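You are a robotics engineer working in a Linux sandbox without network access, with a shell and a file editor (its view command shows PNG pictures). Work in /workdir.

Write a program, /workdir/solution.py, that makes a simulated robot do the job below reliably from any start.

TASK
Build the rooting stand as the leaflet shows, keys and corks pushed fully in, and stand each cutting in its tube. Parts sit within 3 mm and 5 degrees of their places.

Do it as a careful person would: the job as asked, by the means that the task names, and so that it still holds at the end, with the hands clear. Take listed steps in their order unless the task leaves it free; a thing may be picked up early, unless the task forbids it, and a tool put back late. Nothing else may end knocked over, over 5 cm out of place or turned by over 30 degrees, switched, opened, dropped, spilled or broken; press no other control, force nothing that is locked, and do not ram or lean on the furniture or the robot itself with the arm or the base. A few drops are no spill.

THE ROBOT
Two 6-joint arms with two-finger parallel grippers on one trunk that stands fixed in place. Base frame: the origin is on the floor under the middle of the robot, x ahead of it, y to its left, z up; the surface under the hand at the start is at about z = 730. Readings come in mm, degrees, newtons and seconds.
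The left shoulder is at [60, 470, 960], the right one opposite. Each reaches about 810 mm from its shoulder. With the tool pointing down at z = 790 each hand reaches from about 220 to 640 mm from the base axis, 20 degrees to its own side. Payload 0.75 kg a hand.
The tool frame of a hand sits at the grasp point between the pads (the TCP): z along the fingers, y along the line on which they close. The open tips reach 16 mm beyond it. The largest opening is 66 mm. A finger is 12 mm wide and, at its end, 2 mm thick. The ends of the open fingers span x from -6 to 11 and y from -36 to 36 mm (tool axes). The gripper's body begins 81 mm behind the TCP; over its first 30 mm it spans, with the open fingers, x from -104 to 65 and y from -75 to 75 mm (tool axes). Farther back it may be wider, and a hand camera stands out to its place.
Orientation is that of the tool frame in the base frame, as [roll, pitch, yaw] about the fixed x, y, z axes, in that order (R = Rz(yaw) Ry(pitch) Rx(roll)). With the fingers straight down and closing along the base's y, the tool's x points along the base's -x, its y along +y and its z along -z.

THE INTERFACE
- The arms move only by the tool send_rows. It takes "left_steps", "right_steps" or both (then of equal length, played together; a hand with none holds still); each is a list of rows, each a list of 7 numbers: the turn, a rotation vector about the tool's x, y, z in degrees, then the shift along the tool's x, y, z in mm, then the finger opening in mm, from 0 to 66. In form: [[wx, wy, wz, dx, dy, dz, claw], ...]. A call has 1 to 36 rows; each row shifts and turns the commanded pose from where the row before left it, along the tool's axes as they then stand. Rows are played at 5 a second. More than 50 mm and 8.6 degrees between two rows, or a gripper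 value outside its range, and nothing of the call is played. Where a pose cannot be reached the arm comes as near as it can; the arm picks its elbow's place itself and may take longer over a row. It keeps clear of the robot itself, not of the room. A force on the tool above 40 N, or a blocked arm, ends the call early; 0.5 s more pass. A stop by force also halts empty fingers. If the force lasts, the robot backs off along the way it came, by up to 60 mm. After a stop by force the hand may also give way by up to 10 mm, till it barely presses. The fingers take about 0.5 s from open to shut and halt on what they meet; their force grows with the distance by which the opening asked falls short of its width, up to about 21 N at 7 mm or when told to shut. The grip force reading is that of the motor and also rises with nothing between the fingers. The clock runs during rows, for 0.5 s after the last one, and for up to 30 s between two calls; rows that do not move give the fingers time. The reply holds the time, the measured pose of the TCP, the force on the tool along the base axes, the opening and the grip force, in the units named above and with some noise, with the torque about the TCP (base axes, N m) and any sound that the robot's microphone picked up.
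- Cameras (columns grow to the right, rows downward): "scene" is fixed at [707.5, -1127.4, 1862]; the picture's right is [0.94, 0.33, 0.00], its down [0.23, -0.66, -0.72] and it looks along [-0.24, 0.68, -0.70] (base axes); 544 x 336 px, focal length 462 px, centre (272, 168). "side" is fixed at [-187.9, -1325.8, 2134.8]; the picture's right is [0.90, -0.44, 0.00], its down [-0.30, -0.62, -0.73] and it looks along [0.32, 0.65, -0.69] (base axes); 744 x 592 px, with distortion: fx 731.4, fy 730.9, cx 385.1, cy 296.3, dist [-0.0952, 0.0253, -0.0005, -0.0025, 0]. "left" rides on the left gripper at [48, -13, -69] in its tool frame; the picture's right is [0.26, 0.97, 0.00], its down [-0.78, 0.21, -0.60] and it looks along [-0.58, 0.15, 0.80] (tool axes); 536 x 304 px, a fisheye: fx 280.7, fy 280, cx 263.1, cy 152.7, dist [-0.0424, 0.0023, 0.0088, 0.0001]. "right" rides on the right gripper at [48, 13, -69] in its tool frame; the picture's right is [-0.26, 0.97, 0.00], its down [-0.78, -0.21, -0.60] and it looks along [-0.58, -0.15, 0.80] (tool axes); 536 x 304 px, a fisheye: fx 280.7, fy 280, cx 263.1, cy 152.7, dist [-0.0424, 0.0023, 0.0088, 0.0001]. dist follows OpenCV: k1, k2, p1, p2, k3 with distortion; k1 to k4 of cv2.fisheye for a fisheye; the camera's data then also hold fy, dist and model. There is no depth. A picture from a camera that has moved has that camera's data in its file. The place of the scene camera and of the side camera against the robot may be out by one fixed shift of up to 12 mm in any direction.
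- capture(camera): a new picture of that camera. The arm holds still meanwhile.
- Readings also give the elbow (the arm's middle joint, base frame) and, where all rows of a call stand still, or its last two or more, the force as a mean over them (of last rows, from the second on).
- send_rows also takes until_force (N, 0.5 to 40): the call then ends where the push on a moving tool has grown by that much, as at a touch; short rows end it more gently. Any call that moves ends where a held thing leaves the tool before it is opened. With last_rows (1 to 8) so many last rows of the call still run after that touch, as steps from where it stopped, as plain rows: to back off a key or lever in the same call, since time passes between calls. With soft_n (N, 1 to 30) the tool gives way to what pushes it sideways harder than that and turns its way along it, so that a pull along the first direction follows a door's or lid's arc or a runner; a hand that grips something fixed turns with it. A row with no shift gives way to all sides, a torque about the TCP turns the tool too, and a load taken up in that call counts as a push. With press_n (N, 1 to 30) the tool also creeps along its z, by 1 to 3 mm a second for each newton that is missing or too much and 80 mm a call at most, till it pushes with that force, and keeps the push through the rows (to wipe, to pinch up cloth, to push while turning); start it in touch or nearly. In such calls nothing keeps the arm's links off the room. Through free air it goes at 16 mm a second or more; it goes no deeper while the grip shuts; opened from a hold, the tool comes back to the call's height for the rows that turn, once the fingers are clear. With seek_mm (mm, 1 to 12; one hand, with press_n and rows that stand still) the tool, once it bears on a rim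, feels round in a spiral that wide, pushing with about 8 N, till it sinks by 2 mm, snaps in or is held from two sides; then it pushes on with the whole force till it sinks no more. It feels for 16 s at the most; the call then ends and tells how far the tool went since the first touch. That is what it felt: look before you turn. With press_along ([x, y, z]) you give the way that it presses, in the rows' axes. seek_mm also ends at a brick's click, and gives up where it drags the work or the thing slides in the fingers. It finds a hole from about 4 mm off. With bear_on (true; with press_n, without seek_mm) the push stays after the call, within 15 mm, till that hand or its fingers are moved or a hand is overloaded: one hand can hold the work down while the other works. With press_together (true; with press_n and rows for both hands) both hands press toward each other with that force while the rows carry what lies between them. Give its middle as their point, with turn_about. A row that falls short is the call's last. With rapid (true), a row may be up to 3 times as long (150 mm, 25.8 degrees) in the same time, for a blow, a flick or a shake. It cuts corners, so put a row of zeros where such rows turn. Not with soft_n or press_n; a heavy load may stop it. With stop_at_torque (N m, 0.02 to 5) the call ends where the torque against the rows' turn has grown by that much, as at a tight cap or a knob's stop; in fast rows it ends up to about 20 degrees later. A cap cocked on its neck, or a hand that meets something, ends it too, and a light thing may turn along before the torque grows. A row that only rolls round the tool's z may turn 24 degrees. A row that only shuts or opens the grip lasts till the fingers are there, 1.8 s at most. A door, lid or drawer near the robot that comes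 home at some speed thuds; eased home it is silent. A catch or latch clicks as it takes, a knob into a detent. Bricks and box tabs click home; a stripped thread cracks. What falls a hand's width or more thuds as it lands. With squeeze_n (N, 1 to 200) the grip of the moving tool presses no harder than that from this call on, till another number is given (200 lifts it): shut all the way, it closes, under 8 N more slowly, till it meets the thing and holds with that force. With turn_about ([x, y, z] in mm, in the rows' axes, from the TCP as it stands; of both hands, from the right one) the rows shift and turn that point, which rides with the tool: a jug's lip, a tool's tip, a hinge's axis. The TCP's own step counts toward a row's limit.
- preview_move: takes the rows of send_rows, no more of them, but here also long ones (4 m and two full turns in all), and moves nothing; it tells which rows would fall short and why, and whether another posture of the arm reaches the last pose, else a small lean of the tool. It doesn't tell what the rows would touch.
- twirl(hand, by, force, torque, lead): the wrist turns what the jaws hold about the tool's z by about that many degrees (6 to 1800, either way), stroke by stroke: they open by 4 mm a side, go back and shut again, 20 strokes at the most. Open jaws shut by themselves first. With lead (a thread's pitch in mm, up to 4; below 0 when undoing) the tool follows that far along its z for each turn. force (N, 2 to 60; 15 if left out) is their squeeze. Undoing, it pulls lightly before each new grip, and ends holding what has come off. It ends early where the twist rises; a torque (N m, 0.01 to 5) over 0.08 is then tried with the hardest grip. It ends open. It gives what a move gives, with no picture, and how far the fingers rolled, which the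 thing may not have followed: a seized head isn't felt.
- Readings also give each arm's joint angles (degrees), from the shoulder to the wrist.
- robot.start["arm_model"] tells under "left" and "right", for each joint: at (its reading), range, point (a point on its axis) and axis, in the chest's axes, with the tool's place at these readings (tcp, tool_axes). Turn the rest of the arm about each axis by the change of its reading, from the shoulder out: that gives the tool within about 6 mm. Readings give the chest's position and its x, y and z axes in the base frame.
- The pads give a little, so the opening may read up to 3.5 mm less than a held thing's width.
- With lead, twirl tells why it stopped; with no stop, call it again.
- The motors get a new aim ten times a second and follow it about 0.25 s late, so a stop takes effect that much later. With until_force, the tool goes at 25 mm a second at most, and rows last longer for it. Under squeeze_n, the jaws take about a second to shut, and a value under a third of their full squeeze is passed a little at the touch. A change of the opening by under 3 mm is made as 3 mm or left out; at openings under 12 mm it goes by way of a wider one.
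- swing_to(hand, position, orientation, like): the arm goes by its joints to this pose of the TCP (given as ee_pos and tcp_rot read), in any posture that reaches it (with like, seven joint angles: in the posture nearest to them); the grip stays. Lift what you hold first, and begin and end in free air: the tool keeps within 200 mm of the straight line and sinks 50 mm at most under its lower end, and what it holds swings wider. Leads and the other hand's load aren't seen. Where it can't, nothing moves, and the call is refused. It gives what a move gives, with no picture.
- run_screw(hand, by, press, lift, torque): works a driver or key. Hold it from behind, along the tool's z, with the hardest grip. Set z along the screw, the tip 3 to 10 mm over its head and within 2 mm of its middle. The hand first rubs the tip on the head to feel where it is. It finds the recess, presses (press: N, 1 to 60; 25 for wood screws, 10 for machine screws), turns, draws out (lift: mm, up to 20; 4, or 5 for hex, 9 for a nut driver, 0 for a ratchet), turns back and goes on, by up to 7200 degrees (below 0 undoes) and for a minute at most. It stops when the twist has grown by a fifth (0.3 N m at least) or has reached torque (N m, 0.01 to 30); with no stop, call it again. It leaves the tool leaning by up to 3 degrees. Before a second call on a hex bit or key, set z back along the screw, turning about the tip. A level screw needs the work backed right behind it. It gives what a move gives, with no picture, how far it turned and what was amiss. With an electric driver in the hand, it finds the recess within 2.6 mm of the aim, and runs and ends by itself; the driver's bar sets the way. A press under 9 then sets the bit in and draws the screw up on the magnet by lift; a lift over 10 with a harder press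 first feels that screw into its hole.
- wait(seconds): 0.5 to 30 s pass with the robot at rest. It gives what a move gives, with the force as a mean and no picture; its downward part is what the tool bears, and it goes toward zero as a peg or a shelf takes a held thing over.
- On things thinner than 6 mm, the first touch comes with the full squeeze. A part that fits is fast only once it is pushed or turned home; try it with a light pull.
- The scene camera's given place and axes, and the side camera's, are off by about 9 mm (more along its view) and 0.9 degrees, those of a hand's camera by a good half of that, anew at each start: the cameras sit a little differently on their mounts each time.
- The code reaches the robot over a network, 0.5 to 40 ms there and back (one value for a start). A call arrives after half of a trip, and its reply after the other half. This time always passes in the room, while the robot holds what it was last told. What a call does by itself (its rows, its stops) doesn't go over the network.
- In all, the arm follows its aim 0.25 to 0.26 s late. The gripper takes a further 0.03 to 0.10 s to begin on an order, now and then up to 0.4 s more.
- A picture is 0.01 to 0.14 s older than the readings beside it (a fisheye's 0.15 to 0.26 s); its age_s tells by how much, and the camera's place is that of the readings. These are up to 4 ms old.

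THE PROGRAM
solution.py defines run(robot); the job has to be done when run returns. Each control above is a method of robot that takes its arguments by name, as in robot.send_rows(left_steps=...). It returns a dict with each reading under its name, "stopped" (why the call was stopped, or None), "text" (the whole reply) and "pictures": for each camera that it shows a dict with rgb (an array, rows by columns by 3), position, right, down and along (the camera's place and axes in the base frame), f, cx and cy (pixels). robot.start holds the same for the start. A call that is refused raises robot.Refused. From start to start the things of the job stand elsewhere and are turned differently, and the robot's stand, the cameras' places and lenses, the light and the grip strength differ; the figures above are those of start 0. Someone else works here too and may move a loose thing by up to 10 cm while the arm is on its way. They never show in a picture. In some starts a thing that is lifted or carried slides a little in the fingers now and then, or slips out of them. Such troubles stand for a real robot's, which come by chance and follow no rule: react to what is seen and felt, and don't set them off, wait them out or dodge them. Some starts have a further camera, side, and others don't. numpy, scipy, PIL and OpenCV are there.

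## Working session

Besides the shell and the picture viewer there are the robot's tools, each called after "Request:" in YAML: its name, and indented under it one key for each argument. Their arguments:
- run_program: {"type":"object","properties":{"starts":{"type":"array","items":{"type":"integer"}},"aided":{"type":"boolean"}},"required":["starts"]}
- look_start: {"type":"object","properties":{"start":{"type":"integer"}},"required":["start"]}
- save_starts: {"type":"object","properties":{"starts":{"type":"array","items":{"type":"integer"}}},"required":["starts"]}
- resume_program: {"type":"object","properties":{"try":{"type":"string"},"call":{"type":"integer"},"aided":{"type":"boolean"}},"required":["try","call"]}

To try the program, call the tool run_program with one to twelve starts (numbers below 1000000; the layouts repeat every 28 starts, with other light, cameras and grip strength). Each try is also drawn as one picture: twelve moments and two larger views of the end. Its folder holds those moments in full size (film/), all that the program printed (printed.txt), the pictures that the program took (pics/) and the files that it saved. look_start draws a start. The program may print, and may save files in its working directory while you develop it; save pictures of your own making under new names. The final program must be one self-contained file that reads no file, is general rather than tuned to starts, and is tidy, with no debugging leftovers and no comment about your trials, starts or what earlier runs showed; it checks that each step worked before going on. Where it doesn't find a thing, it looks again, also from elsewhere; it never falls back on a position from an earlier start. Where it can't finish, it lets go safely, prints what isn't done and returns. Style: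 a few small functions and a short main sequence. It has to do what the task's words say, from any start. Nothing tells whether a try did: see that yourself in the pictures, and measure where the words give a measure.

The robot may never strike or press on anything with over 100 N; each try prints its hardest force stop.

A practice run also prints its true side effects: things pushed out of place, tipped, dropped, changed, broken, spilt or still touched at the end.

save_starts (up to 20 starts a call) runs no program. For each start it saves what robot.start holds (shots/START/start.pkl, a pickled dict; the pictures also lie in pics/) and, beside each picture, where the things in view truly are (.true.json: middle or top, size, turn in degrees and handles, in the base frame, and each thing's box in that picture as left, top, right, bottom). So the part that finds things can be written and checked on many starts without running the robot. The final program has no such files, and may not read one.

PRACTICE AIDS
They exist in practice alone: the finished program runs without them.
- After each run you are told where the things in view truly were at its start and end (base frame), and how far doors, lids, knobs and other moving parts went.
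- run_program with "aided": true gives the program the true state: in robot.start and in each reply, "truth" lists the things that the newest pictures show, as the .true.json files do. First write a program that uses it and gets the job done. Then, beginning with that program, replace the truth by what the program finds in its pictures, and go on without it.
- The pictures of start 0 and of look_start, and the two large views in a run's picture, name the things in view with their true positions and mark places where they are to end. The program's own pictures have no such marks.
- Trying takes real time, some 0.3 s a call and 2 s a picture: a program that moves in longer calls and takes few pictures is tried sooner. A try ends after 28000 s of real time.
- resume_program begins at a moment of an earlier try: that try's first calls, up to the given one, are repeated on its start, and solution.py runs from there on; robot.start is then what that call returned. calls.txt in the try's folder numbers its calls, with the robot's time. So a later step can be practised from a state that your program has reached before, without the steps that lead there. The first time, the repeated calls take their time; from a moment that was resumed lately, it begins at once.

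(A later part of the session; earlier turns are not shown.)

Request:
run_program:
  starts: [220,221,222,223,224,225,226,227,228,229,230,231]

```text
start 220: the program ran to its end; ended at 1796 s after 982 calls; force stops 0; side effects: none; picture: runs/031_start220/film.png
truly, at the start (base frame, mm): stand base middle [424.0, 36.0, 740.0], turned 12.0 degrees; stand upright middle [469.0, 186.0, 794.0], turned -86.0 degrees; tenon key middle [315.0, 284.0, 749.0], turned 77.0 degrees; stand upright middle [556.0, 192.0, 794.0], turned -86.0 degrees; tenon key middle [266.0, 250.0, 749.0], turned -159.0 degrees; wide rail middle [460.0, 338.0, 743.0], turned 4.0 degrees; narrow rail middle [466.0, 258.0, 743.0], turned 4.0 degrees; rooting tube middle [277.0, -115.0, 788.0], turned -55.0 degrees; green cutting middle [443.0, -235.0, 830.0], turned -24.0 degrees; rooting tube middle [323.0, -175.0, 788.0], turned -79.0 degrees; purple cutting middle [543.0, -220.0, 832.0], turned -24.0 degrees; rooting tube middle [619.0, -160.0, 780.0], turned 36.0 degrees; red cutting middle [344.0, -243.0, 829.0], turned -24.0 degrees; cork collar middle [557.0, -159.0, 748.0], turned -8.0 degrees; cork collar middle [471.0, -164.0, 748.0], turned -175.0 degrees; cork collar middle [547.0, -111.0, 748.0], turned 122.0 degrees
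truly, at the end (base frame, mm): stand base middle [345.0, 25.0, 740.0], turned 31.0 degrees; stand upright middle [427.0, 74.0, 787.0], turned 31.0 degrees; tenon key middle [262.0, -25.0, 827.0], turned 31.0 degrees; stand upright middle [263.0, -24.0, 787.0], turned -149.0 degrees; tenon key middle [428.0, 74.0, 827.0], turned -149.0 degrees; wide rail middle [345.0, 25.0, 778.0], turned -149.0 degrees; narrow rail middle [345.0, 25.0, 811.0], turned -149.0 degrees; rooting tube middle [389.0, 51.0, 786.0], turned -143.0 degrees; green cutting middle [388.0, 52.0, 827.0], turned -126.0 degrees; rooting tube middle [345.0, 25.0, 786.0], turned 78.0 degrees; purple cutting middle [346.0, 26.0, 829.0], turned -62.0 degrees; rooting tube middle [300.0, -2.0, 786.0], turned 74.0 degrees; red cutting middle [301.0, -1.0, 826.0], turned 114.0 degrees; cork collar middle [300.0, -2.0, 837.0], turned -12.0 degrees; cork collar middle [389.0, 51.0, 837.0], turned -29.0 degrees; cork collar middle [345.0, 25.0, 837.0], turned -140.0 degrees
The stand is built, and each cutting stands in its tube.

start 221: the program ran to its end; ended at 2230 s after 1101 calls; force stops 0; side effects: none; picture: runs/031_start221/film.png
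truly, at the start (base frame, mm): stand base middle [477.0, 24.0, 740.0], turned -22.0 degrees; stand upright middle [455.0, 187.0, 794.0], turned -87.0 degrees; tenon key middle [365.0, 179.0, 749.0], turned -87.0 degrees; stand upright middle [543.0, 192.0, 794.0], turned -87.0 degrees; tenon key middle [261.0, 240.0, 749.0], turned 92.0 degrees; wide rail middle [449.0, 339.0, 743.0], turned 3.0 degrees; narrow rail middle [453.0, 259.0, 743.0], turned 3.0 degrees; rooting tube middle [378.0, -165.0, 788.0], turned 105.0 degrees; green cutting middle [443.0, -255.0, 830.0], turned -29.0 degrees; rooting tube middle [587.0, -188.0, 788.0], turned 44.0 degrees; purple cutting middle [544.0, -249.0, 832.0], turned -29.0 degrees; rooting tube middle [660.0, -101.0, 765.0], turned 77.0 degrees; red cutting middle [343.0, -254.0, 829.0], turned -29.0 degrees; cork collar middle [294.0, -207.0, 748.0], turned 52.0 degrees; cork collar middle [304.0, -133.0, 748.0], turned 135.0 degrees; cork collar middle [267.0, -266.0, 742.0], turned -116.0 degrees
truly, at the end (base frame, mm): stand base middle [338.0, 18.0, 740.0], turned 30.0 degrees; stand upright middle [421.0, 65.0, 787.0], turned -150.0 degrees; tenon key middle [255.0, -30.0, 827.0], turned 29.0 degrees; stand upright middle [257.0, -29.0, 787.0], turned -150.0 degrees; tenon key middle [423.0, 66.0, 827.0], turned -150.0 degrees; wide rail middle [339.0, 18.0, 777.0], turned -150.0 degrees; narrow rail middle [339.0, 18.0, 811.0], turned -150.0 degrees; rooting tube middle [384.0, 44.0, 786.0], turned -144.0 degrees; green cutting middle [448.0, -247.0, 830.0], turned -30.0 degrees; rooting tube middle [338.0, 18.0, 786.0], turned -166.0 degrees; purple cutting middle [542.0, -240.0, 831.0], turned -31.0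 degrees; rooting tube middle [293.0, -8.0, 786.0], turned -154.0 degrees; red cutting middle [349.0, -243.0, 829.0], turned -29.0 degrees; cork collar middle [384.0, 44.0, 837.0], turned -78.0 degrees; cork collar middle [313.0, -115.0, 751.0], turned 162.0 degrees; cork collar middle [338.0, 18.0, 837.0], turned 152.0 degrees
Trouble: the cork won't go in.
Trouble: the cork has been moved, or something is in the fingers' way.
Trouble: the cork has been moved, or something is in the fingers' way.
Trouble: the cork has been moved, or something is in the fingers' way.
Trouble: the cork has been moved, or something is in the fingers' way.
Trouble: the cork has been moved, or something is in the fingers' way.
Trouble: the cork has been moved, or something is in the fingers' way.
Trouble: the cork has been moved, or something is in the fingers' way.
Not done: cork, green cutting, purple cutting, red cutting, the last check of the keys.

start 222: the program ran to its end; ended at 1353 s after 801 calls; force stops 0; side effects: rooting cork1 on the floor; picture: runs/031_start222/film.png
truly, at the start (base frame, mm): stand base middle [475.0, 77.0, 740.0], turned -6.0 degrees; stand upright middle [468.0, 202.0, 794.0], turned -90.0 degrees; tenon key middle [378.0, 177.0, 749.0], turned -160.0 degrees; stand upright middle [556.0, 202.0, 794.0], turned -90.0 degrees; tenon key middle [274.0, 205.0, 749.0], turned 163.0 degrees; wide rail middle [470.0, 354.0, 743.0], turned 0.0 degrees; narrow rail middle [470.0, 274.0, 743.0], turned 0.0 degrees; rooting tube middle [339.0, -83.0, 780.0], turned 60.0 degrees; green cutting middle [437.0, -269.0, 830.0], turned -30.0 degrees; rooting tube middle [258.0, -217.0, 780.0], turned -118.0 degrees; purple cutting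 middle [538.0, -265.0, 832.0], turned -30.0 degrees; rooting tube middle [421.0, -194.0, 788.0], turned 11.0 degrees; red cutting middle [337.0, -267.0, 829.0], turned -30.0 degrees; cork collar middle [552.0, -163.0, 748.0], turned -129.0 degrees; cork collar middle [263.0, -266.0, 740.0], turned 3.0 degrees; cork collar middle [369.0, -194.0, 748.0], turned 4.0 degrees
truly, at the end (base frame, mm): stand base middle [348.0, 18.0, 740.0], turned 30.0 degrees; stand upright middle [430.0, 66.0, 787.0], turned 30.0 degrees; tenon key middle [264.0, -28.0, 827.0], turned 30.0 degrees; stand upright middle [265.0, -28.0, 787.0], turned -150.0 degrees; tenon key middle [431.0, 67.0, 827.0], turned -150.0 degrees; wide rail middle [348.0, 19.0, 777.0], turned 30.0 degrees; narrow rail middle [348.0, 19.0, 811.0], turned 30.0 degrees; rooting tube middle [348.0, 18.0, 786.0], turned 136.0 degrees; green cutting middle [437.0, -269.0, 830.0], turned -30.0 degrees; rooting tube middle [303.0, -7.0, 786.0], turned 153.0 degrees; purple cutting middle [538.0, -265.0, 832.0], turned -30.0 degrees; rooting tube middle [393.0, 44.0, 786.0], turned -115.0 degrees; red cutting middle [340.0, -269.0, 829.0], turned -30.0 degrees; cork collar middle [393.0, 44.0, 837.0], turned -31.0 degrees; cork collar middle [135.0, -477.0, 11.0], turned -11.0 degrees; cork collar middle [347.0, 18.0, 838.0], turned 102.0 degrees
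Trouble: the arm has no clear way.
Trouble: the cork isn't to be seen.
Trouble: the arm has no clear way back.
Trouble: the arm has no clear way back.
Trouble: the arm has no clear way back.
Trouble: the arm has no clear way back.
Not done: cork, green cutting, purple cutting, red cutting, the last check of the keys.

start 223: the program ran to its end; ended at 2005 s after 1093 calls; force stops 0; side effects: none; picture: runs/031_start223/film.png
truly, at the start (base frame, mm): stand base middle [401.0, 125.0, 740.0], turned 6.0 degrees; stand upright middle [468.0, 252.0, 794.0], turned -90.0 degrees; tenon key middle [378.0, 250.0, 749.0], turned -90.0 degrees; stand upright middle [556.0, 252.0, 794.0], turned -90.0 degrees; tenon key middle [260.0, 220.0, 741.0], turned 143.0 degrees; wide rail middle [470.0, 404.0, 743.0], turned 0.0 degrees; narrow rail middle [470.0, 324.0, 743.0], turned 0.0 degrees; rooting tube middle [652.0, -58.0, 758.0], turned 76.0 degrees; green cutting middle [437.0, -219.0, 830.0], turned -30.0 degrees; rooting tube middle [547.0, -114.0, 788.0], turned -56.0 degrees; purple cutting middle [538.0, -215.0, 832.0], turned -30.0 degrees; rooting tube middle [488.0, -82.0, 793.0], turned -90.0 degrees; red cutting middle [337.0, -217.0, 829.0], turned -30.0 degrees; cork collar middle [298.0, -33.0, 742.0], turned -5.0 degrees; cork collar middle [413.0, -132.0, 748.0], turned 176.0 degrees; cork collar middle [480.0, -152.0, 748.0], turned -90.0 degrees
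truly, at the end (base frame, mm): stand base middle [345.0, 58.0, 740.0], turned 29.0 degrees; stand upright middle [428.0, 104.0, 787.0], turned 29.0 degrees; tenon key middle [262.0, 12.0, 827.0], turned 29.0 degrees; stand upright middle [262.0, 12.0, 787.0], turned -151.0 degrees; tenon key middle [430.0, 105.0, 827.0], turned -151.0 degrees; wide rail middle [346.0, 58.0, 777.0], turned 29.0 degrees; narrow rail middle [346.0, 58.0, 811.0], turned -151.0 degrees; rooting tube middle [300.0, 33.0, 786.0], turned -79.0 degrees; green cutting middle [390.0, 84.0, 827.0], turned -119.0 degrees; rooting tube middle [345.0, 59.0, 786.0], turned -14.0 degrees; purple cutting middle [346.0, 59.0, 829.0], turned -103.0 degrees; rooting tube middle [392.0, 84.0, 786.0], turned -36.0 degrees; red cutting middle [303.0, 33.0, 826.0], turned 93.0 degrees; cork collar middle [392.0, 84.0, 837.0], turned -105.0 degrees; cork collar middle [300.0, 33.0, 837.0], turned 11.0 degrees; cork collar middle [345.0, 59.0, 837.0], turned 16.0 degrees
Trouble: the tube has been moved, or something is in the fingers' way.
The stand is built, and each cutting stands in its tube.

start 224: the program ran to its end; ended at 1789 s after 963 calls; force stops 0; side effects: none; picture: runs/031_start224/film.png
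truly, at the start (base frame, mm): stand base middle [501.0, 36.0, 740.0], turned -92.0 degrees; stand upright middle [468.0, 202.0, 794.0], turned -90.0 degrees; tenon key middle [368.0, 151.0, 745.0], turned -69.0 degrees; stand upright middle [556.0, 202.0, 794.0], turned -90.0 degrees; tenon key middle [258.0, 293.0, 745.0], turned -166.0 degrees; wide rail middle [470.0, 354.0, 743.0], turned 0.0 degrees; narrow rail middle [470.0, 274.0, 743.0], turned 0.0 degrees; rooting tube middle [285.0, -250.0, 788.0], turned 83.0 degrees; green cutting middle [442.0, -270.0, 830.0], turned -30.0 degrees; rooting tube middle [573.0, -190.0, 788.0], turned -12.0 degrees; purple cutting middle [543.0, -268.0, 832.0], turned -30.0 degrees; rooting tube middle [525.0, -198.0, 788.0], turned 112.0 degrees; red cutting middle [342.0, -270.0, 829.0], turned -30.0 degrees; cork collar middle [282.0, -116.0, 748.0], turned 126.0 degrees; cork collar middle [371.0, -191.0, 748.0], turned 47.0 degrees; cork collar middle [621.0, -293.0, 742.0], turned -28.0 degrees
truly, at the end (base frame, mm): stand base middle [348.0, 20.0, 740.0], turned -150.0 degrees; stand upright middle [430.0, 67.0, 787.0], turned -150.0 degrees; tenon key middle [266.0, -27.0, 827.0], turned 30.0 degrees; stand upright middle [266.0, -27.0, 787.0], turned -150.0 degrees; tenon key middle [431.0, 68.0, 827.0], turned -150.0 degrees; wide rail middle [348.0, 20.0, 777.0], turned 30.0 degrees; narrow rail middle [348.0, 21.0, 811.0], turned 30.0 degrees; rooting tube middle [349.0, 20.0, 786.0], turned 135.0 degrees; green cutting middle [392.0, 47.0, 827.0], turned -133.0 degrees; rooting tube middle [303.0, -5.0, 786.0], turned -157.0 degrees; purple cutting middle [349.0, 20.0, 828.0], turned -112.0 degrees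; rooting tube middle [393.0, 46.0, 786.0], turned -132.0 degrees; red cutting middle [302.0, -4.0, 826.0], turned -131.0 degrees; cork collar middle [393.0, 46.0, 837.0], turned 18.0 degrees; cork collar middle [349.0, 20.0, 837.0], turned -154.0 degrees; cork collar middle [303.0, -5.0, 837.0], turned 66.0 degrees
The stand is built, and each cutting stands in its tube.

start 225: the program ran to its end; ended at 1654 s after 957 calls; force stops 0; side effects: none; picture: runs/031_start225/film.png
truly, at the start (base frame, mm): stand base middle [453.0, -23.0, 740.0], turned 179.0 degrees; stand upright middle [465.0, 149.0, 794.0], turned -91.0 degrees; tenon key middle [339.0, 171.0, 749.0], turned 166.0 degrees; stand upright middle [553.0, 148.0, 794.0], turned -91.0 degrees; tenon key middle [338.0, 118.0, 749.0], turned -66.0 degrees; wide rail middle [412.0, 302.0, 743.0], turned -5.0 degrees; narrow rail middle [468.0, 221.0, 743.0], turned -1.0 degrees; rooting tube middle [388.0, -246.0, 788.0], turned -32.0 degrees; green cutting middle [437.0, -319.0, 830.0], turned -30.0 degrees; rooting tube middle [278.0, -387.0, 778.0], turned -125.0 degrees; purple cutting middle [538.0, -315.0, 832.0], turned -30.0 degrees; rooting tube middle [599.0, -236.0, 788.0], turned -54.0 degrees; red cutting middle [338.0, -317.0, 829.0], turned -30.0 degrees; cork collar middle [318.0, -236.0, 748.0], turned 113.0 degrees; cork collar middle [578.0, -171.0, 748.0], turned 60.0 degrees; cork collar middle [365.0, -134.0, 740.0], turned -167.0 degrees
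truly, at the end (base frame, mm): stand base middle [349.0, 20.0, 740.0], turned -150.0 degrees; stand upright middle [431.0, 68.0, 787.0], turned 30.0 degrees; tenon key middle [266.0, -28.0, 827.0], turned 31.0 degrees; stand upright middle [267.0, -27.0, 787.0], turned -149.0 degrees; tenon key middle [432.0, 69.0, 827.0], turned -150.0 degrees; wide rail middle [349.0, 20.0, 777.0], turned 30.0 degrees; narrow rail middle [349.0, 20.0, 811.0], turned 30.0 degrees; rooting tube middle [394.0, 47.0, 786.0], turned -164.0 degrees; green cutting middle [393.0, 47.0, 827.0], turned -109.0 degrees; rooting tube middle [303.0, -6.0, 786.0], turned 52.0 degrees; purple cutting middle [349.0, 20.0, 828.0], turned -90.0 degrees; rooting tube middle [348.0, 20.0, 786.0], turned 41.0 degrees; red cutting middle [302.0, -6.0, 826.0], turned -92.0 degrees; cork collar middle [348.0, 20.0, 837.0], turned -75.0 degrees; cork collar middle [394.0, 47.0, 837.0], turned 146.0 degrees; cork collar middle [303.0, -6.0, 838.0], turned -2.0 degrees
The stand is built, and each cutting stands in its tube.

start 226: the program ran to its end; ended at 1913 s after 1076 calls; force stops 0; side effects: none; picture: runs/031_start226/film.png
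truly, at the start (base frame, mm): stand base middle [540.0, 48.0, 740.0], turned 167.0 degrees; stand upright middle [468.0, 252.0, 794.0], turned -90.0 degrees; tenon key middle [264.0, 235.0, 746.0], turned 167.0 degrees; stand upright middle [556.0, 252.0, 794.0], turned -90.0 degrees; tenon key middle [326.0, 315.0, 749.0], turned -98.0 degrees; wide rail middle [470.0, 404.0, 743.0], turned 0.0 degrees; narrow rail middle [470.0, 324.0, 743.0], turned 0.0 degrees; rooting tube middle [547.0, -140.0, 788.0], turned -42.0 degrees; green cutting middle [435.0, -222.0, 830.0], turned -32.0 degrees; rooting tube middle [664.0, -220.0, 743.0], turned -90.0 degrees; purple cutting middle [536.0, -221.0, 832.0], turned -32.0 degrees; rooting tube middle [280.0, -64.0, 788.0], turned -155.0 degrees; red cutting middle [335.0, -216.0, 829.0], turned -32.0 degrees; cork collar middle [254.0, -229.0, 742.0], turned -101.0 degrees; cork collar middle [345.0, -35.0, 742.0], turned -63.0 degrees; cork collar middle [298.0, -148.0, 748.0], turned -114.0 degrees
truly, at the end (base frame, mm): stand base middle [335.0, 55.0, 740.0], turned -149.0 degrees; stand upright middle [417.0, 104.0, 787.0], turned -149.0 degrees; tenon key middle [418.0, 104.0, 827.0], turned -149.0 degrees; stand upright middle [254.0, 6.0, 787.0], turned -149.0 degrees; tenon key middle [254.0, 5.0, 827.0], turned 31.0 degrees; wide rail middle [336.0, 55.0, 777.0], turned 31.0 degrees; narrow rail middle [336.0, 54.0, 811.0], turned 31.0 degrees; rooting tube middle [336.0, 55.0, 786.0], turned 76.0 degrees; green cutting middle [379.0, 83.0, 827.0], turned -105.0 degrees; rooting tube middle [291.0, 28.0, 786.0], turned -41.0 degrees; purple cutting middle [337.0, 55.0, 828.0], turned -62.0 degrees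; rooting tube middle [381.0, 83.0, 786.0], turned 166.0 degrees; red cutting middle [293.0, 28.0, 826.0], turned 96.0 degrees; cork collar middle [291.0, 28.0, 837.0], turned 172.0 degrees; cork collar middle [336.0, 55.0, 837.0], turned -74.0 degrees; cork collar middle [381.0, 83.0, 837.0], turned 109.0 degrees
The stand is built, and each cutting stands in its tube.

start 227: the program ran to its end; ended at 1942 s after 1065 calls; force stops 0; side effects: none; picture: runs/031_start227/film.png
truly, at the start (base frame, mm): stand base middle [483.0, 41.0, 740.0], turned 132.0 degrees; stand upright middle [468.0, 202.0, 794.0], turned -90.0 degrees; tenon key middle [256.0, 191.0, 745.0], turned -143.0 degrees; stand upright middle [556.0, 202.0, 794.0], turned -90.0 degrees; tenon key middle [337.0, 174.0, 749.0], turned -136.0 degrees; wide rail middle [470.0, 354.0, 743.0], turned 0.0 degrees; narrow rail middle [470.0, 274.0, 743.0], turned 0.0 degrees; rooting tube middle [272.0, -160.0, 780.0], turned 103.0 degrees; green cutting middle [449.0, -264.0, 830.0], turned -30.0 degrees; rooting tube middle [601.0, -125.0, 788.0], turned 99.0 degrees; purple cutting middle [550.0, -260.0, 832.0], turned -30.0 degrees; rooting tube middle [321.0, -165.0, 788.0], turned 59.0 degrees; red cutting middle [350.0, -261.0, 829.0], turned -30.0 degrees; cork collar middle [264.0, -85.0, 740.0], turned -47.0 degrees; cork collar middle [629.0, -249.0, 742.0], turned -29.0 degrees; cork collar middle [432.0, -187.0, 748.0], turned 24.0 degrees
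truly, at the end (base frame, mm): stand base middle [349.0, 16.0, 740.0], turned -151.0 degrees; stand upright middle [266.0, -30.0, 787.0], turned 29.0 degrees; tenon key middle [433.0, 62.0, 827.0], turned -151.0 degrees; stand upright middle [432.0, 62.0, 787.0], turned 29.0 degrees; tenon key middle [265.0, -30.0, 827.0], turned 28.0 degrees; wide rail middle [349.0, 16.0, 777.0], turned 29.0 degrees; narrow rail middle [349.0, 17.0, 811.0], turned -151.0 degrees; rooting tube middle [395.0, 41.0, 786.0], turned -142.0 degrees; green cutting middle [397.0, 41.0, 827.0], turned 99.0 degrees; rooting tube middle [304.0, -9.0, 786.0], turned 125.0 degrees; purple cutting middle [351.0, 16.0, 829.0], turned -54.0 degrees; rooting tube middle [350.0, 16.0, 786.0], turned 99.0 degrees; red cutting middle [305.0, -9.0, 826.0], turned 91.0 degrees; cork collar middle [395.0, 41.0, 837.0], turned 105.0 degrees; cork collar middle [304.0, -9.0, 837.0], turned 96.0 degrees; cork collar middle [350.0, 16.0, 838.0], turned 151.0 degrees
Trouble: the cork has been moved, or something is in the fingers' way.
Trouble: the green cutting has been moved, or something is in the fingers' way.
The stand is built, and each cutting stands in its tube.

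start 228: the program ran to its end; ended at 2367 s after 1327 calls; force stops 0; side effects: none; picture: runs/031_start228/film.png
truly, at the start (base frame, mm): stand base middle [485.0, 81.0, 740.0], turned -169.0 degrees; stand upright middle [518.0, 252.0, 794.0], turned -90.0 degrees; tenon key middle [486.0, 210.0, 737.0], turned -176.0 degrees; stand upright middle [606.0, 252.0, 794.0], turned -90.0 degrees; tenon key middle [295.0, 227.0, 737.0], turned -121.0 degrees; wide rail middle [520.0, 404.0, 743.0], turned 0.0 degrees; narrow rail middle [520.0, 324.0, 743.0], turned 0.0 degrees; rooting tube middle [441.0, -156.0, 788.0], turned 113.0 degrees; green cutting middle [491.0, -229.0, 830.0], turned -32.0 degrees; rooting tube middle [593.0, -169.0, 788.0], turned 111.0 degrees; purple cutting middle [592.0, -228.0, 832.0], turned -32.0 degrees; rooting tube middle [414.0, 3.0, 756.0], turned -176.0 degrees; red cutting middle [391.0, -224.0, 829.0], turned -32.0 degrees; cork collar middle [315.0, -140.0, 740.0], turned 61.0 degrees; cork collar middle [676.0, -132.0, 742.0], turned 101.0 degrees; cork collar middle [608.0, -100.0, 748.0], turned -143.0 degrees
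truly, at the end (base frame, mm): stand base middle [387.0, 51.0, 740.0], turned -150.0 degrees; stand upright middle [304.0, 4.0, 787.0], turned 29.0 degrees; tenon key middle [470.0, 98.0, 827.0], turned -150.0 degrees; stand upright middle [470.0, 98.0, 787.0], turned 30.0 degrees; tenon key middle [304.0, 3.0, 827.0], turned 30.0 degrees; wide rail middle [387.0, 51.0, 777.0], turned 30.0 degrees; narrow rail middle [387.0, 51.0, 811.0], turned 30.0 degrees; rooting tube middle [432.0, 77.0, 786.0], turned -123.0 degrees; green cutting middle [430.0, 78.0, 827.0], turned -126.0 degrees; rooting tube middle [387.0, 52.0, 786.0], turned 170.0 degrees; purple cutting middle [388.0, 51.0, 828.0], turned -94.0 degrees; rooting tube middle [342.0, 25.0, 786.0], turned 45.0 degrees; red cutting middle [343.0, 26.0, 826.0], turned 113.0 degrees; cork collar middle [432.0, 77.0, 837.0], turned -64.0 degrees; cork collar middle [342.0, 25.0, 837.0], turned -163.0 degrees; cork collar middle [387.0, 52.0, 838.0], turned -109.0 degrees
Trouble: the key has been moved, or something is in the fingers' way.
The stand is built, and each cutting stands in its tube.

start 229: the program ran to its end; ended at 2089 s after 1206 calls; force stops 0; side effects: none; picture: runs/031_start229/film.png
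truly, at the start (base frame, mm): stand base middle [498.0, -8.0, 740.0], turned 13.0 degrees; stand upright middle [513.0, 141.0, 794.0], turned -90.0 degrees; tenon key middle [399.0, 126.0, 749.0], turned -57.0 degrees; stand upright middle [601.0, 142.0, 794.0], turned -90.0 degrees; tenon key middle [317.0, 209.0, 749.0], turned -159.0 degrees; wide rail middle [514.0, 293.0, 743.0], turned 0.0 degrees; narrow rail middle [515.0, 213.0, 743.0], turned 0.0 degrees; rooting tube middle [575.0, -245.0, 788.0], turned -47.0 degrees; green cutting middle [487.0, -319.0, 830.0], turned -30.0 degrees; rooting tube middle [330.0, -282.0, 788.0], turned -57.0 degrees; purple cutting middle [588.0, -315.0, 832.0], turned -30.0 degrees; rooting tube middle [611.0, -175.0, 788.0], turned 153.0 degrees; red cutting middle [388.0, -317.0, 829.0], turned -30.0 degrees; cork collar middle [364.0, -131.0, 740.0], turned -32.0 degrees; cork collar middle [336.0, -334.0, 748.0], turned 9.0 degrees; cork collar middle [443.0, -260.0, 748.0], turned 15.0 degrees
truly, at the end (base frame, mm): stand base middle [388.0, 14.0, 740.0], turned 31.0 degrees; stand upright middle [470.0, 63.0, 787.0], turned 31.0 degrees; tenon key middle [306.0, -34.0, 827.0], turned 31.0 degrees; stand upright middle [306.0, -34.0, 787.0], turned -149.0 degrees; tenon key middle [470.0, 63.0, 827.0], turned -149.0 degrees; wide rail middle [388.0, 15.0, 777.0], turned -149.0 degrees; narrow rail middle [388.0, 15.0, 811.0], turned -149.0 degrees; rooting tube middle [388.0, 14.0, 786.0], turned 62.0 degrees; green cutting middle [432.0, 39.0, 827.0], turned -40.0 degrees; rooting tube middle [433.0, 41.0, 786.0], turned 62.0 degrees; purple cutting middle [389.0, 14.0, 828.0], turned -91.0 degrees;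 rooting tube middle [344.0, -12.0, 786.0], turned 180.0 degrees; red cutting middle [345.0, -12.0, 826.0], turned 100.0 degrees; cork collar middle [388.0, 14.0, 837.0], turned -74.0 degrees; cork collar middle [344.0, -12.0, 837.0], turned -58.0 degrees; cork collar middle [433.0, 41.0, 837.0], turned -179.0 degrees
Trouble: the tube won't go in.
The stand is built, and each cutting stands in its tube.

start 230: the program ran to its end; ended at 2255 s after 1244 calls; force stops 0; side effects: none; picture: runs/031_start230/film.png
truly, at the start (base frame, mm): stand base middle [526.0, 135.0, 740.0], turned -96.0 degrees; stand upright middle [468.0, 302.0, 794.0], turned -90.0 degrees; tenon key middle [311.0, 405.0, 749.0], turned 14.0 degrees; stand upright middle [556.0, 302.0, 794.0], turned -90.0 degrees; tenon key middle [246.0, 300.0, 737.0], turned 130.0 degrees; wide rail middle [470.0, 454.0, 743.0], turned 0.0 degrees; narrow rail middle [470.0, 374.0, 743.0], turned 0.0 degrees; rooting tube middle [448.0, -92.0, 788.0], turned -31.0 degrees; green cutting middle [435.0, -174.0, 830.0], turned -31.0 degrees; rooting tube middle [656.0, -66.0, 743.0], turned -96.0 degrees; purple cutting middle [536.0, -171.0, 832.0], turned -31.0 degrees; rooting tube middle [321.0, 69.0, 743.0], turned 1.0 degrees; red cutting middle [336.0, -170.0, 829.0], turned -31.0 degrees; cork collar middle [371.0, -109.0, 748.0], turned -99.0 degrees; cork collar middle [276.0, -132.0, 748.0], turned 146.0 degrees; cork collar middle [530.0, -116.0, 748.0], turned -49.0 degrees
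truly, at the end (base frame, mm): stand base middle [353.0, 105.0, 740.0], turned -151.0 degrees; stand upright middle [270.0, 58.0, 787.0], turned -151.0 degrees; tenon key middle [269.0, 57.0, 827.0], turned 30.0 degrees; stand upright middle [435.0, 151.0, 787.0], turned -151.0 degrees; tenon key middle [436.0, 151.0, 827.0], turned -151.0 degrees; wide rail middle [353.0, 105.0, 778.0], turned 29.0 degrees; narrow rail middle [353.0, 105.0, 811.0], turned 29.0 degrees; rooting tube middle [398.0, 130.0, 786.0], turned 29.0 degrees; green cutting middle [397.0, 129.0, 827.0], turned -84.0 degrees; rooting tube middle [308.0, 79.0, 786.0], turned -98.0 degrees; purple cutting middle [354.0, 104.0, 828.0], turned -85.0 degrees; rooting tube middle [353.0, 105.0, 786.0], turned 14.0 degrees; red cutting middle [309.0, 78.0, 826.0], turned 81.0 degrees; cork collar middle [353.0, 105.0, 837.0], turned -9.0 degrees; cork collar middle [398.0, 130.0, 837.0], turned 89.0 degrees; cork collar middle [308.0, 79.0, 837.0], turned 15.0 degrees
The stand is built, and each cutting stands in its tube.

start 231: the program ran to its end; ended at 2180 s after 1177 calls; force stops 0; side effects: none; picture: runs/031_start231/film.png
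truly, at the start (base frame, mm): stand base middle [459.0, 38.0, 740.0], turned -148.0 degrees; stand upright middle [461.0, 190.0, 794.0], turned -93.0 degrees; tenon key middle [371.0, 191.0, 749.0], turned -93.0 degrees; stand upright middle [549.0, 186.0, 794.0], turned -93.0 degrees; tenon key middle [314.0, 287.0, 749.0], turned -72.0 degrees; wide rail middle [470.0, 341.0, 743.0], turned -3.0 degrees; narrow rail middle [467.0, 261.0, 743.0], turned -3.0 degrees; rooting tube middle [306.0, -201.0, 788.0], turned 128.0 degrees; green cutting middle [437.0, -269.0, 830.0], turned -30.0 degrees; rooting tube middle [391.0, -182.0, 788.0], turned 79.0 degrees; purple cutting middle [538.0, -265.0, 832.0], turned -30.0 degrees; rooting tube middle [603.0, -198.0, 788.0], turned -123.0 degrees; red cutting middle [337.0, -267.0, 829.0], turned -30.0 degrees; cork collar middle [616.0, -134.0, 743.0], turned -61.0 degrees; cork collar middle [295.0, -112.0, 748.0], turned -64.0 degrees; cork collar middle [257.0, -256.0, 742.0], turned -97.0 degrees
truly, at the end (base frame, mm): stand base middle [346.0, 23.0, 740.0], turned -150.0 degrees; stand upright middle [428.0, 70.0, 787.0], turned 30.0 degrees; tenon key middle [429.0, 70.0, 827.0], turned -150.0 degrees; stand upright middle [264.0, -25.0, 787.0], turned -150.0 degrees; tenon key middle [263.0, -25.0, 827.0], turned 30.0 degrees; wide rail middle [346.0, 22.0, 777.0], turned 30.0 degrees; narrow rail middle [345.0, 22.0, 811.0], turned 30.0 degrees; rooting tube middle [345.0, 22.0, 786.0], turned -135.0 degrees; green cutting middle [391.0, 50.0, 827.0], turned 149.0 degrees; rooting tube middle [391.0, 48.0, 786.0], turned -45.0 degrees; purple cutting middle [346.0, 21.0, 828.0], turned -98.0 degrees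; rooting tube middle [301.0, -4.0, 786.0], turned -129.0 degrees; red cutting middle [302.0, -5.0, 826.0], turned 99.0 degrees; cork collar middle [301.0, -4.0, 838.0], turned 53.0 degrees; cork collar middle [391.0, 48.0, 837.0], turned -147.0 degrees; cork collar middle [345.0, 22.0, 837.0], turned -122.0 degrees
Trouble: the base has been moved, or something is in the fingers' way.
Trouble: the narrow rail has been moved, or something is in the fingers' way.
The stand is built, and each cutting stands in its tube.
```

```bash
cd /workdir; ls; cmp solution.py w/solution_031.py && echo same; wc -l solution.py; ls runs | tail -30; cat runs/031_start221/printed.txt | tail -40; echo ------; cat runs/031_start222/printed.txt | tail -40
```

```text
__pycache__
pics
runs
shots
solution.py
src
start0
w
same
1784 solution.py
029_start186
029_start187
029_start188
029_start189
029_start190
029_start191
030_start208
030_start209
030_start210
030_start211
030_start212
030_start213
030_start214
030_start215
030_start216
030_start217
030_start218
030_start219
031_start220
031_start221
031_start222
031_start223
031_start224
031_start225
031_start226
031_start227
031_start228
031_start229
031_start230
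031_start231
Trouble: the cork won't go in.
Trouble: the cork has been moved, or something is in the fingers' way.
Trouble: the cork has been moved, or something is in the fingers' way.
Trouble: the cork has been moved, or something is in the fingers' way.
Trouble: the cork has been moved, or something is in the fingers' way.
Trouble: the cork has been moved, or something is in the fingers' way.
Trouble: the cork has been moved, or something is in the fingers' way.
Trouble: the cork has been moved, or something is in the fingers' way.
Not done: cork, green cutting, purple cutting, red cutting, the last check of the keys.
------
Trouble: the arm has no clear way.
Trouble: the cork isn't to be seen.
Trouble: the arm has no clear way back.
Trouble: the arm has no clear way back.
Trouble: the arm has no clear way back.
Trouble: the arm has no clear way back.
Not done: cork, green cutting, purple cutting, red cutting, the last check of the keys.
```

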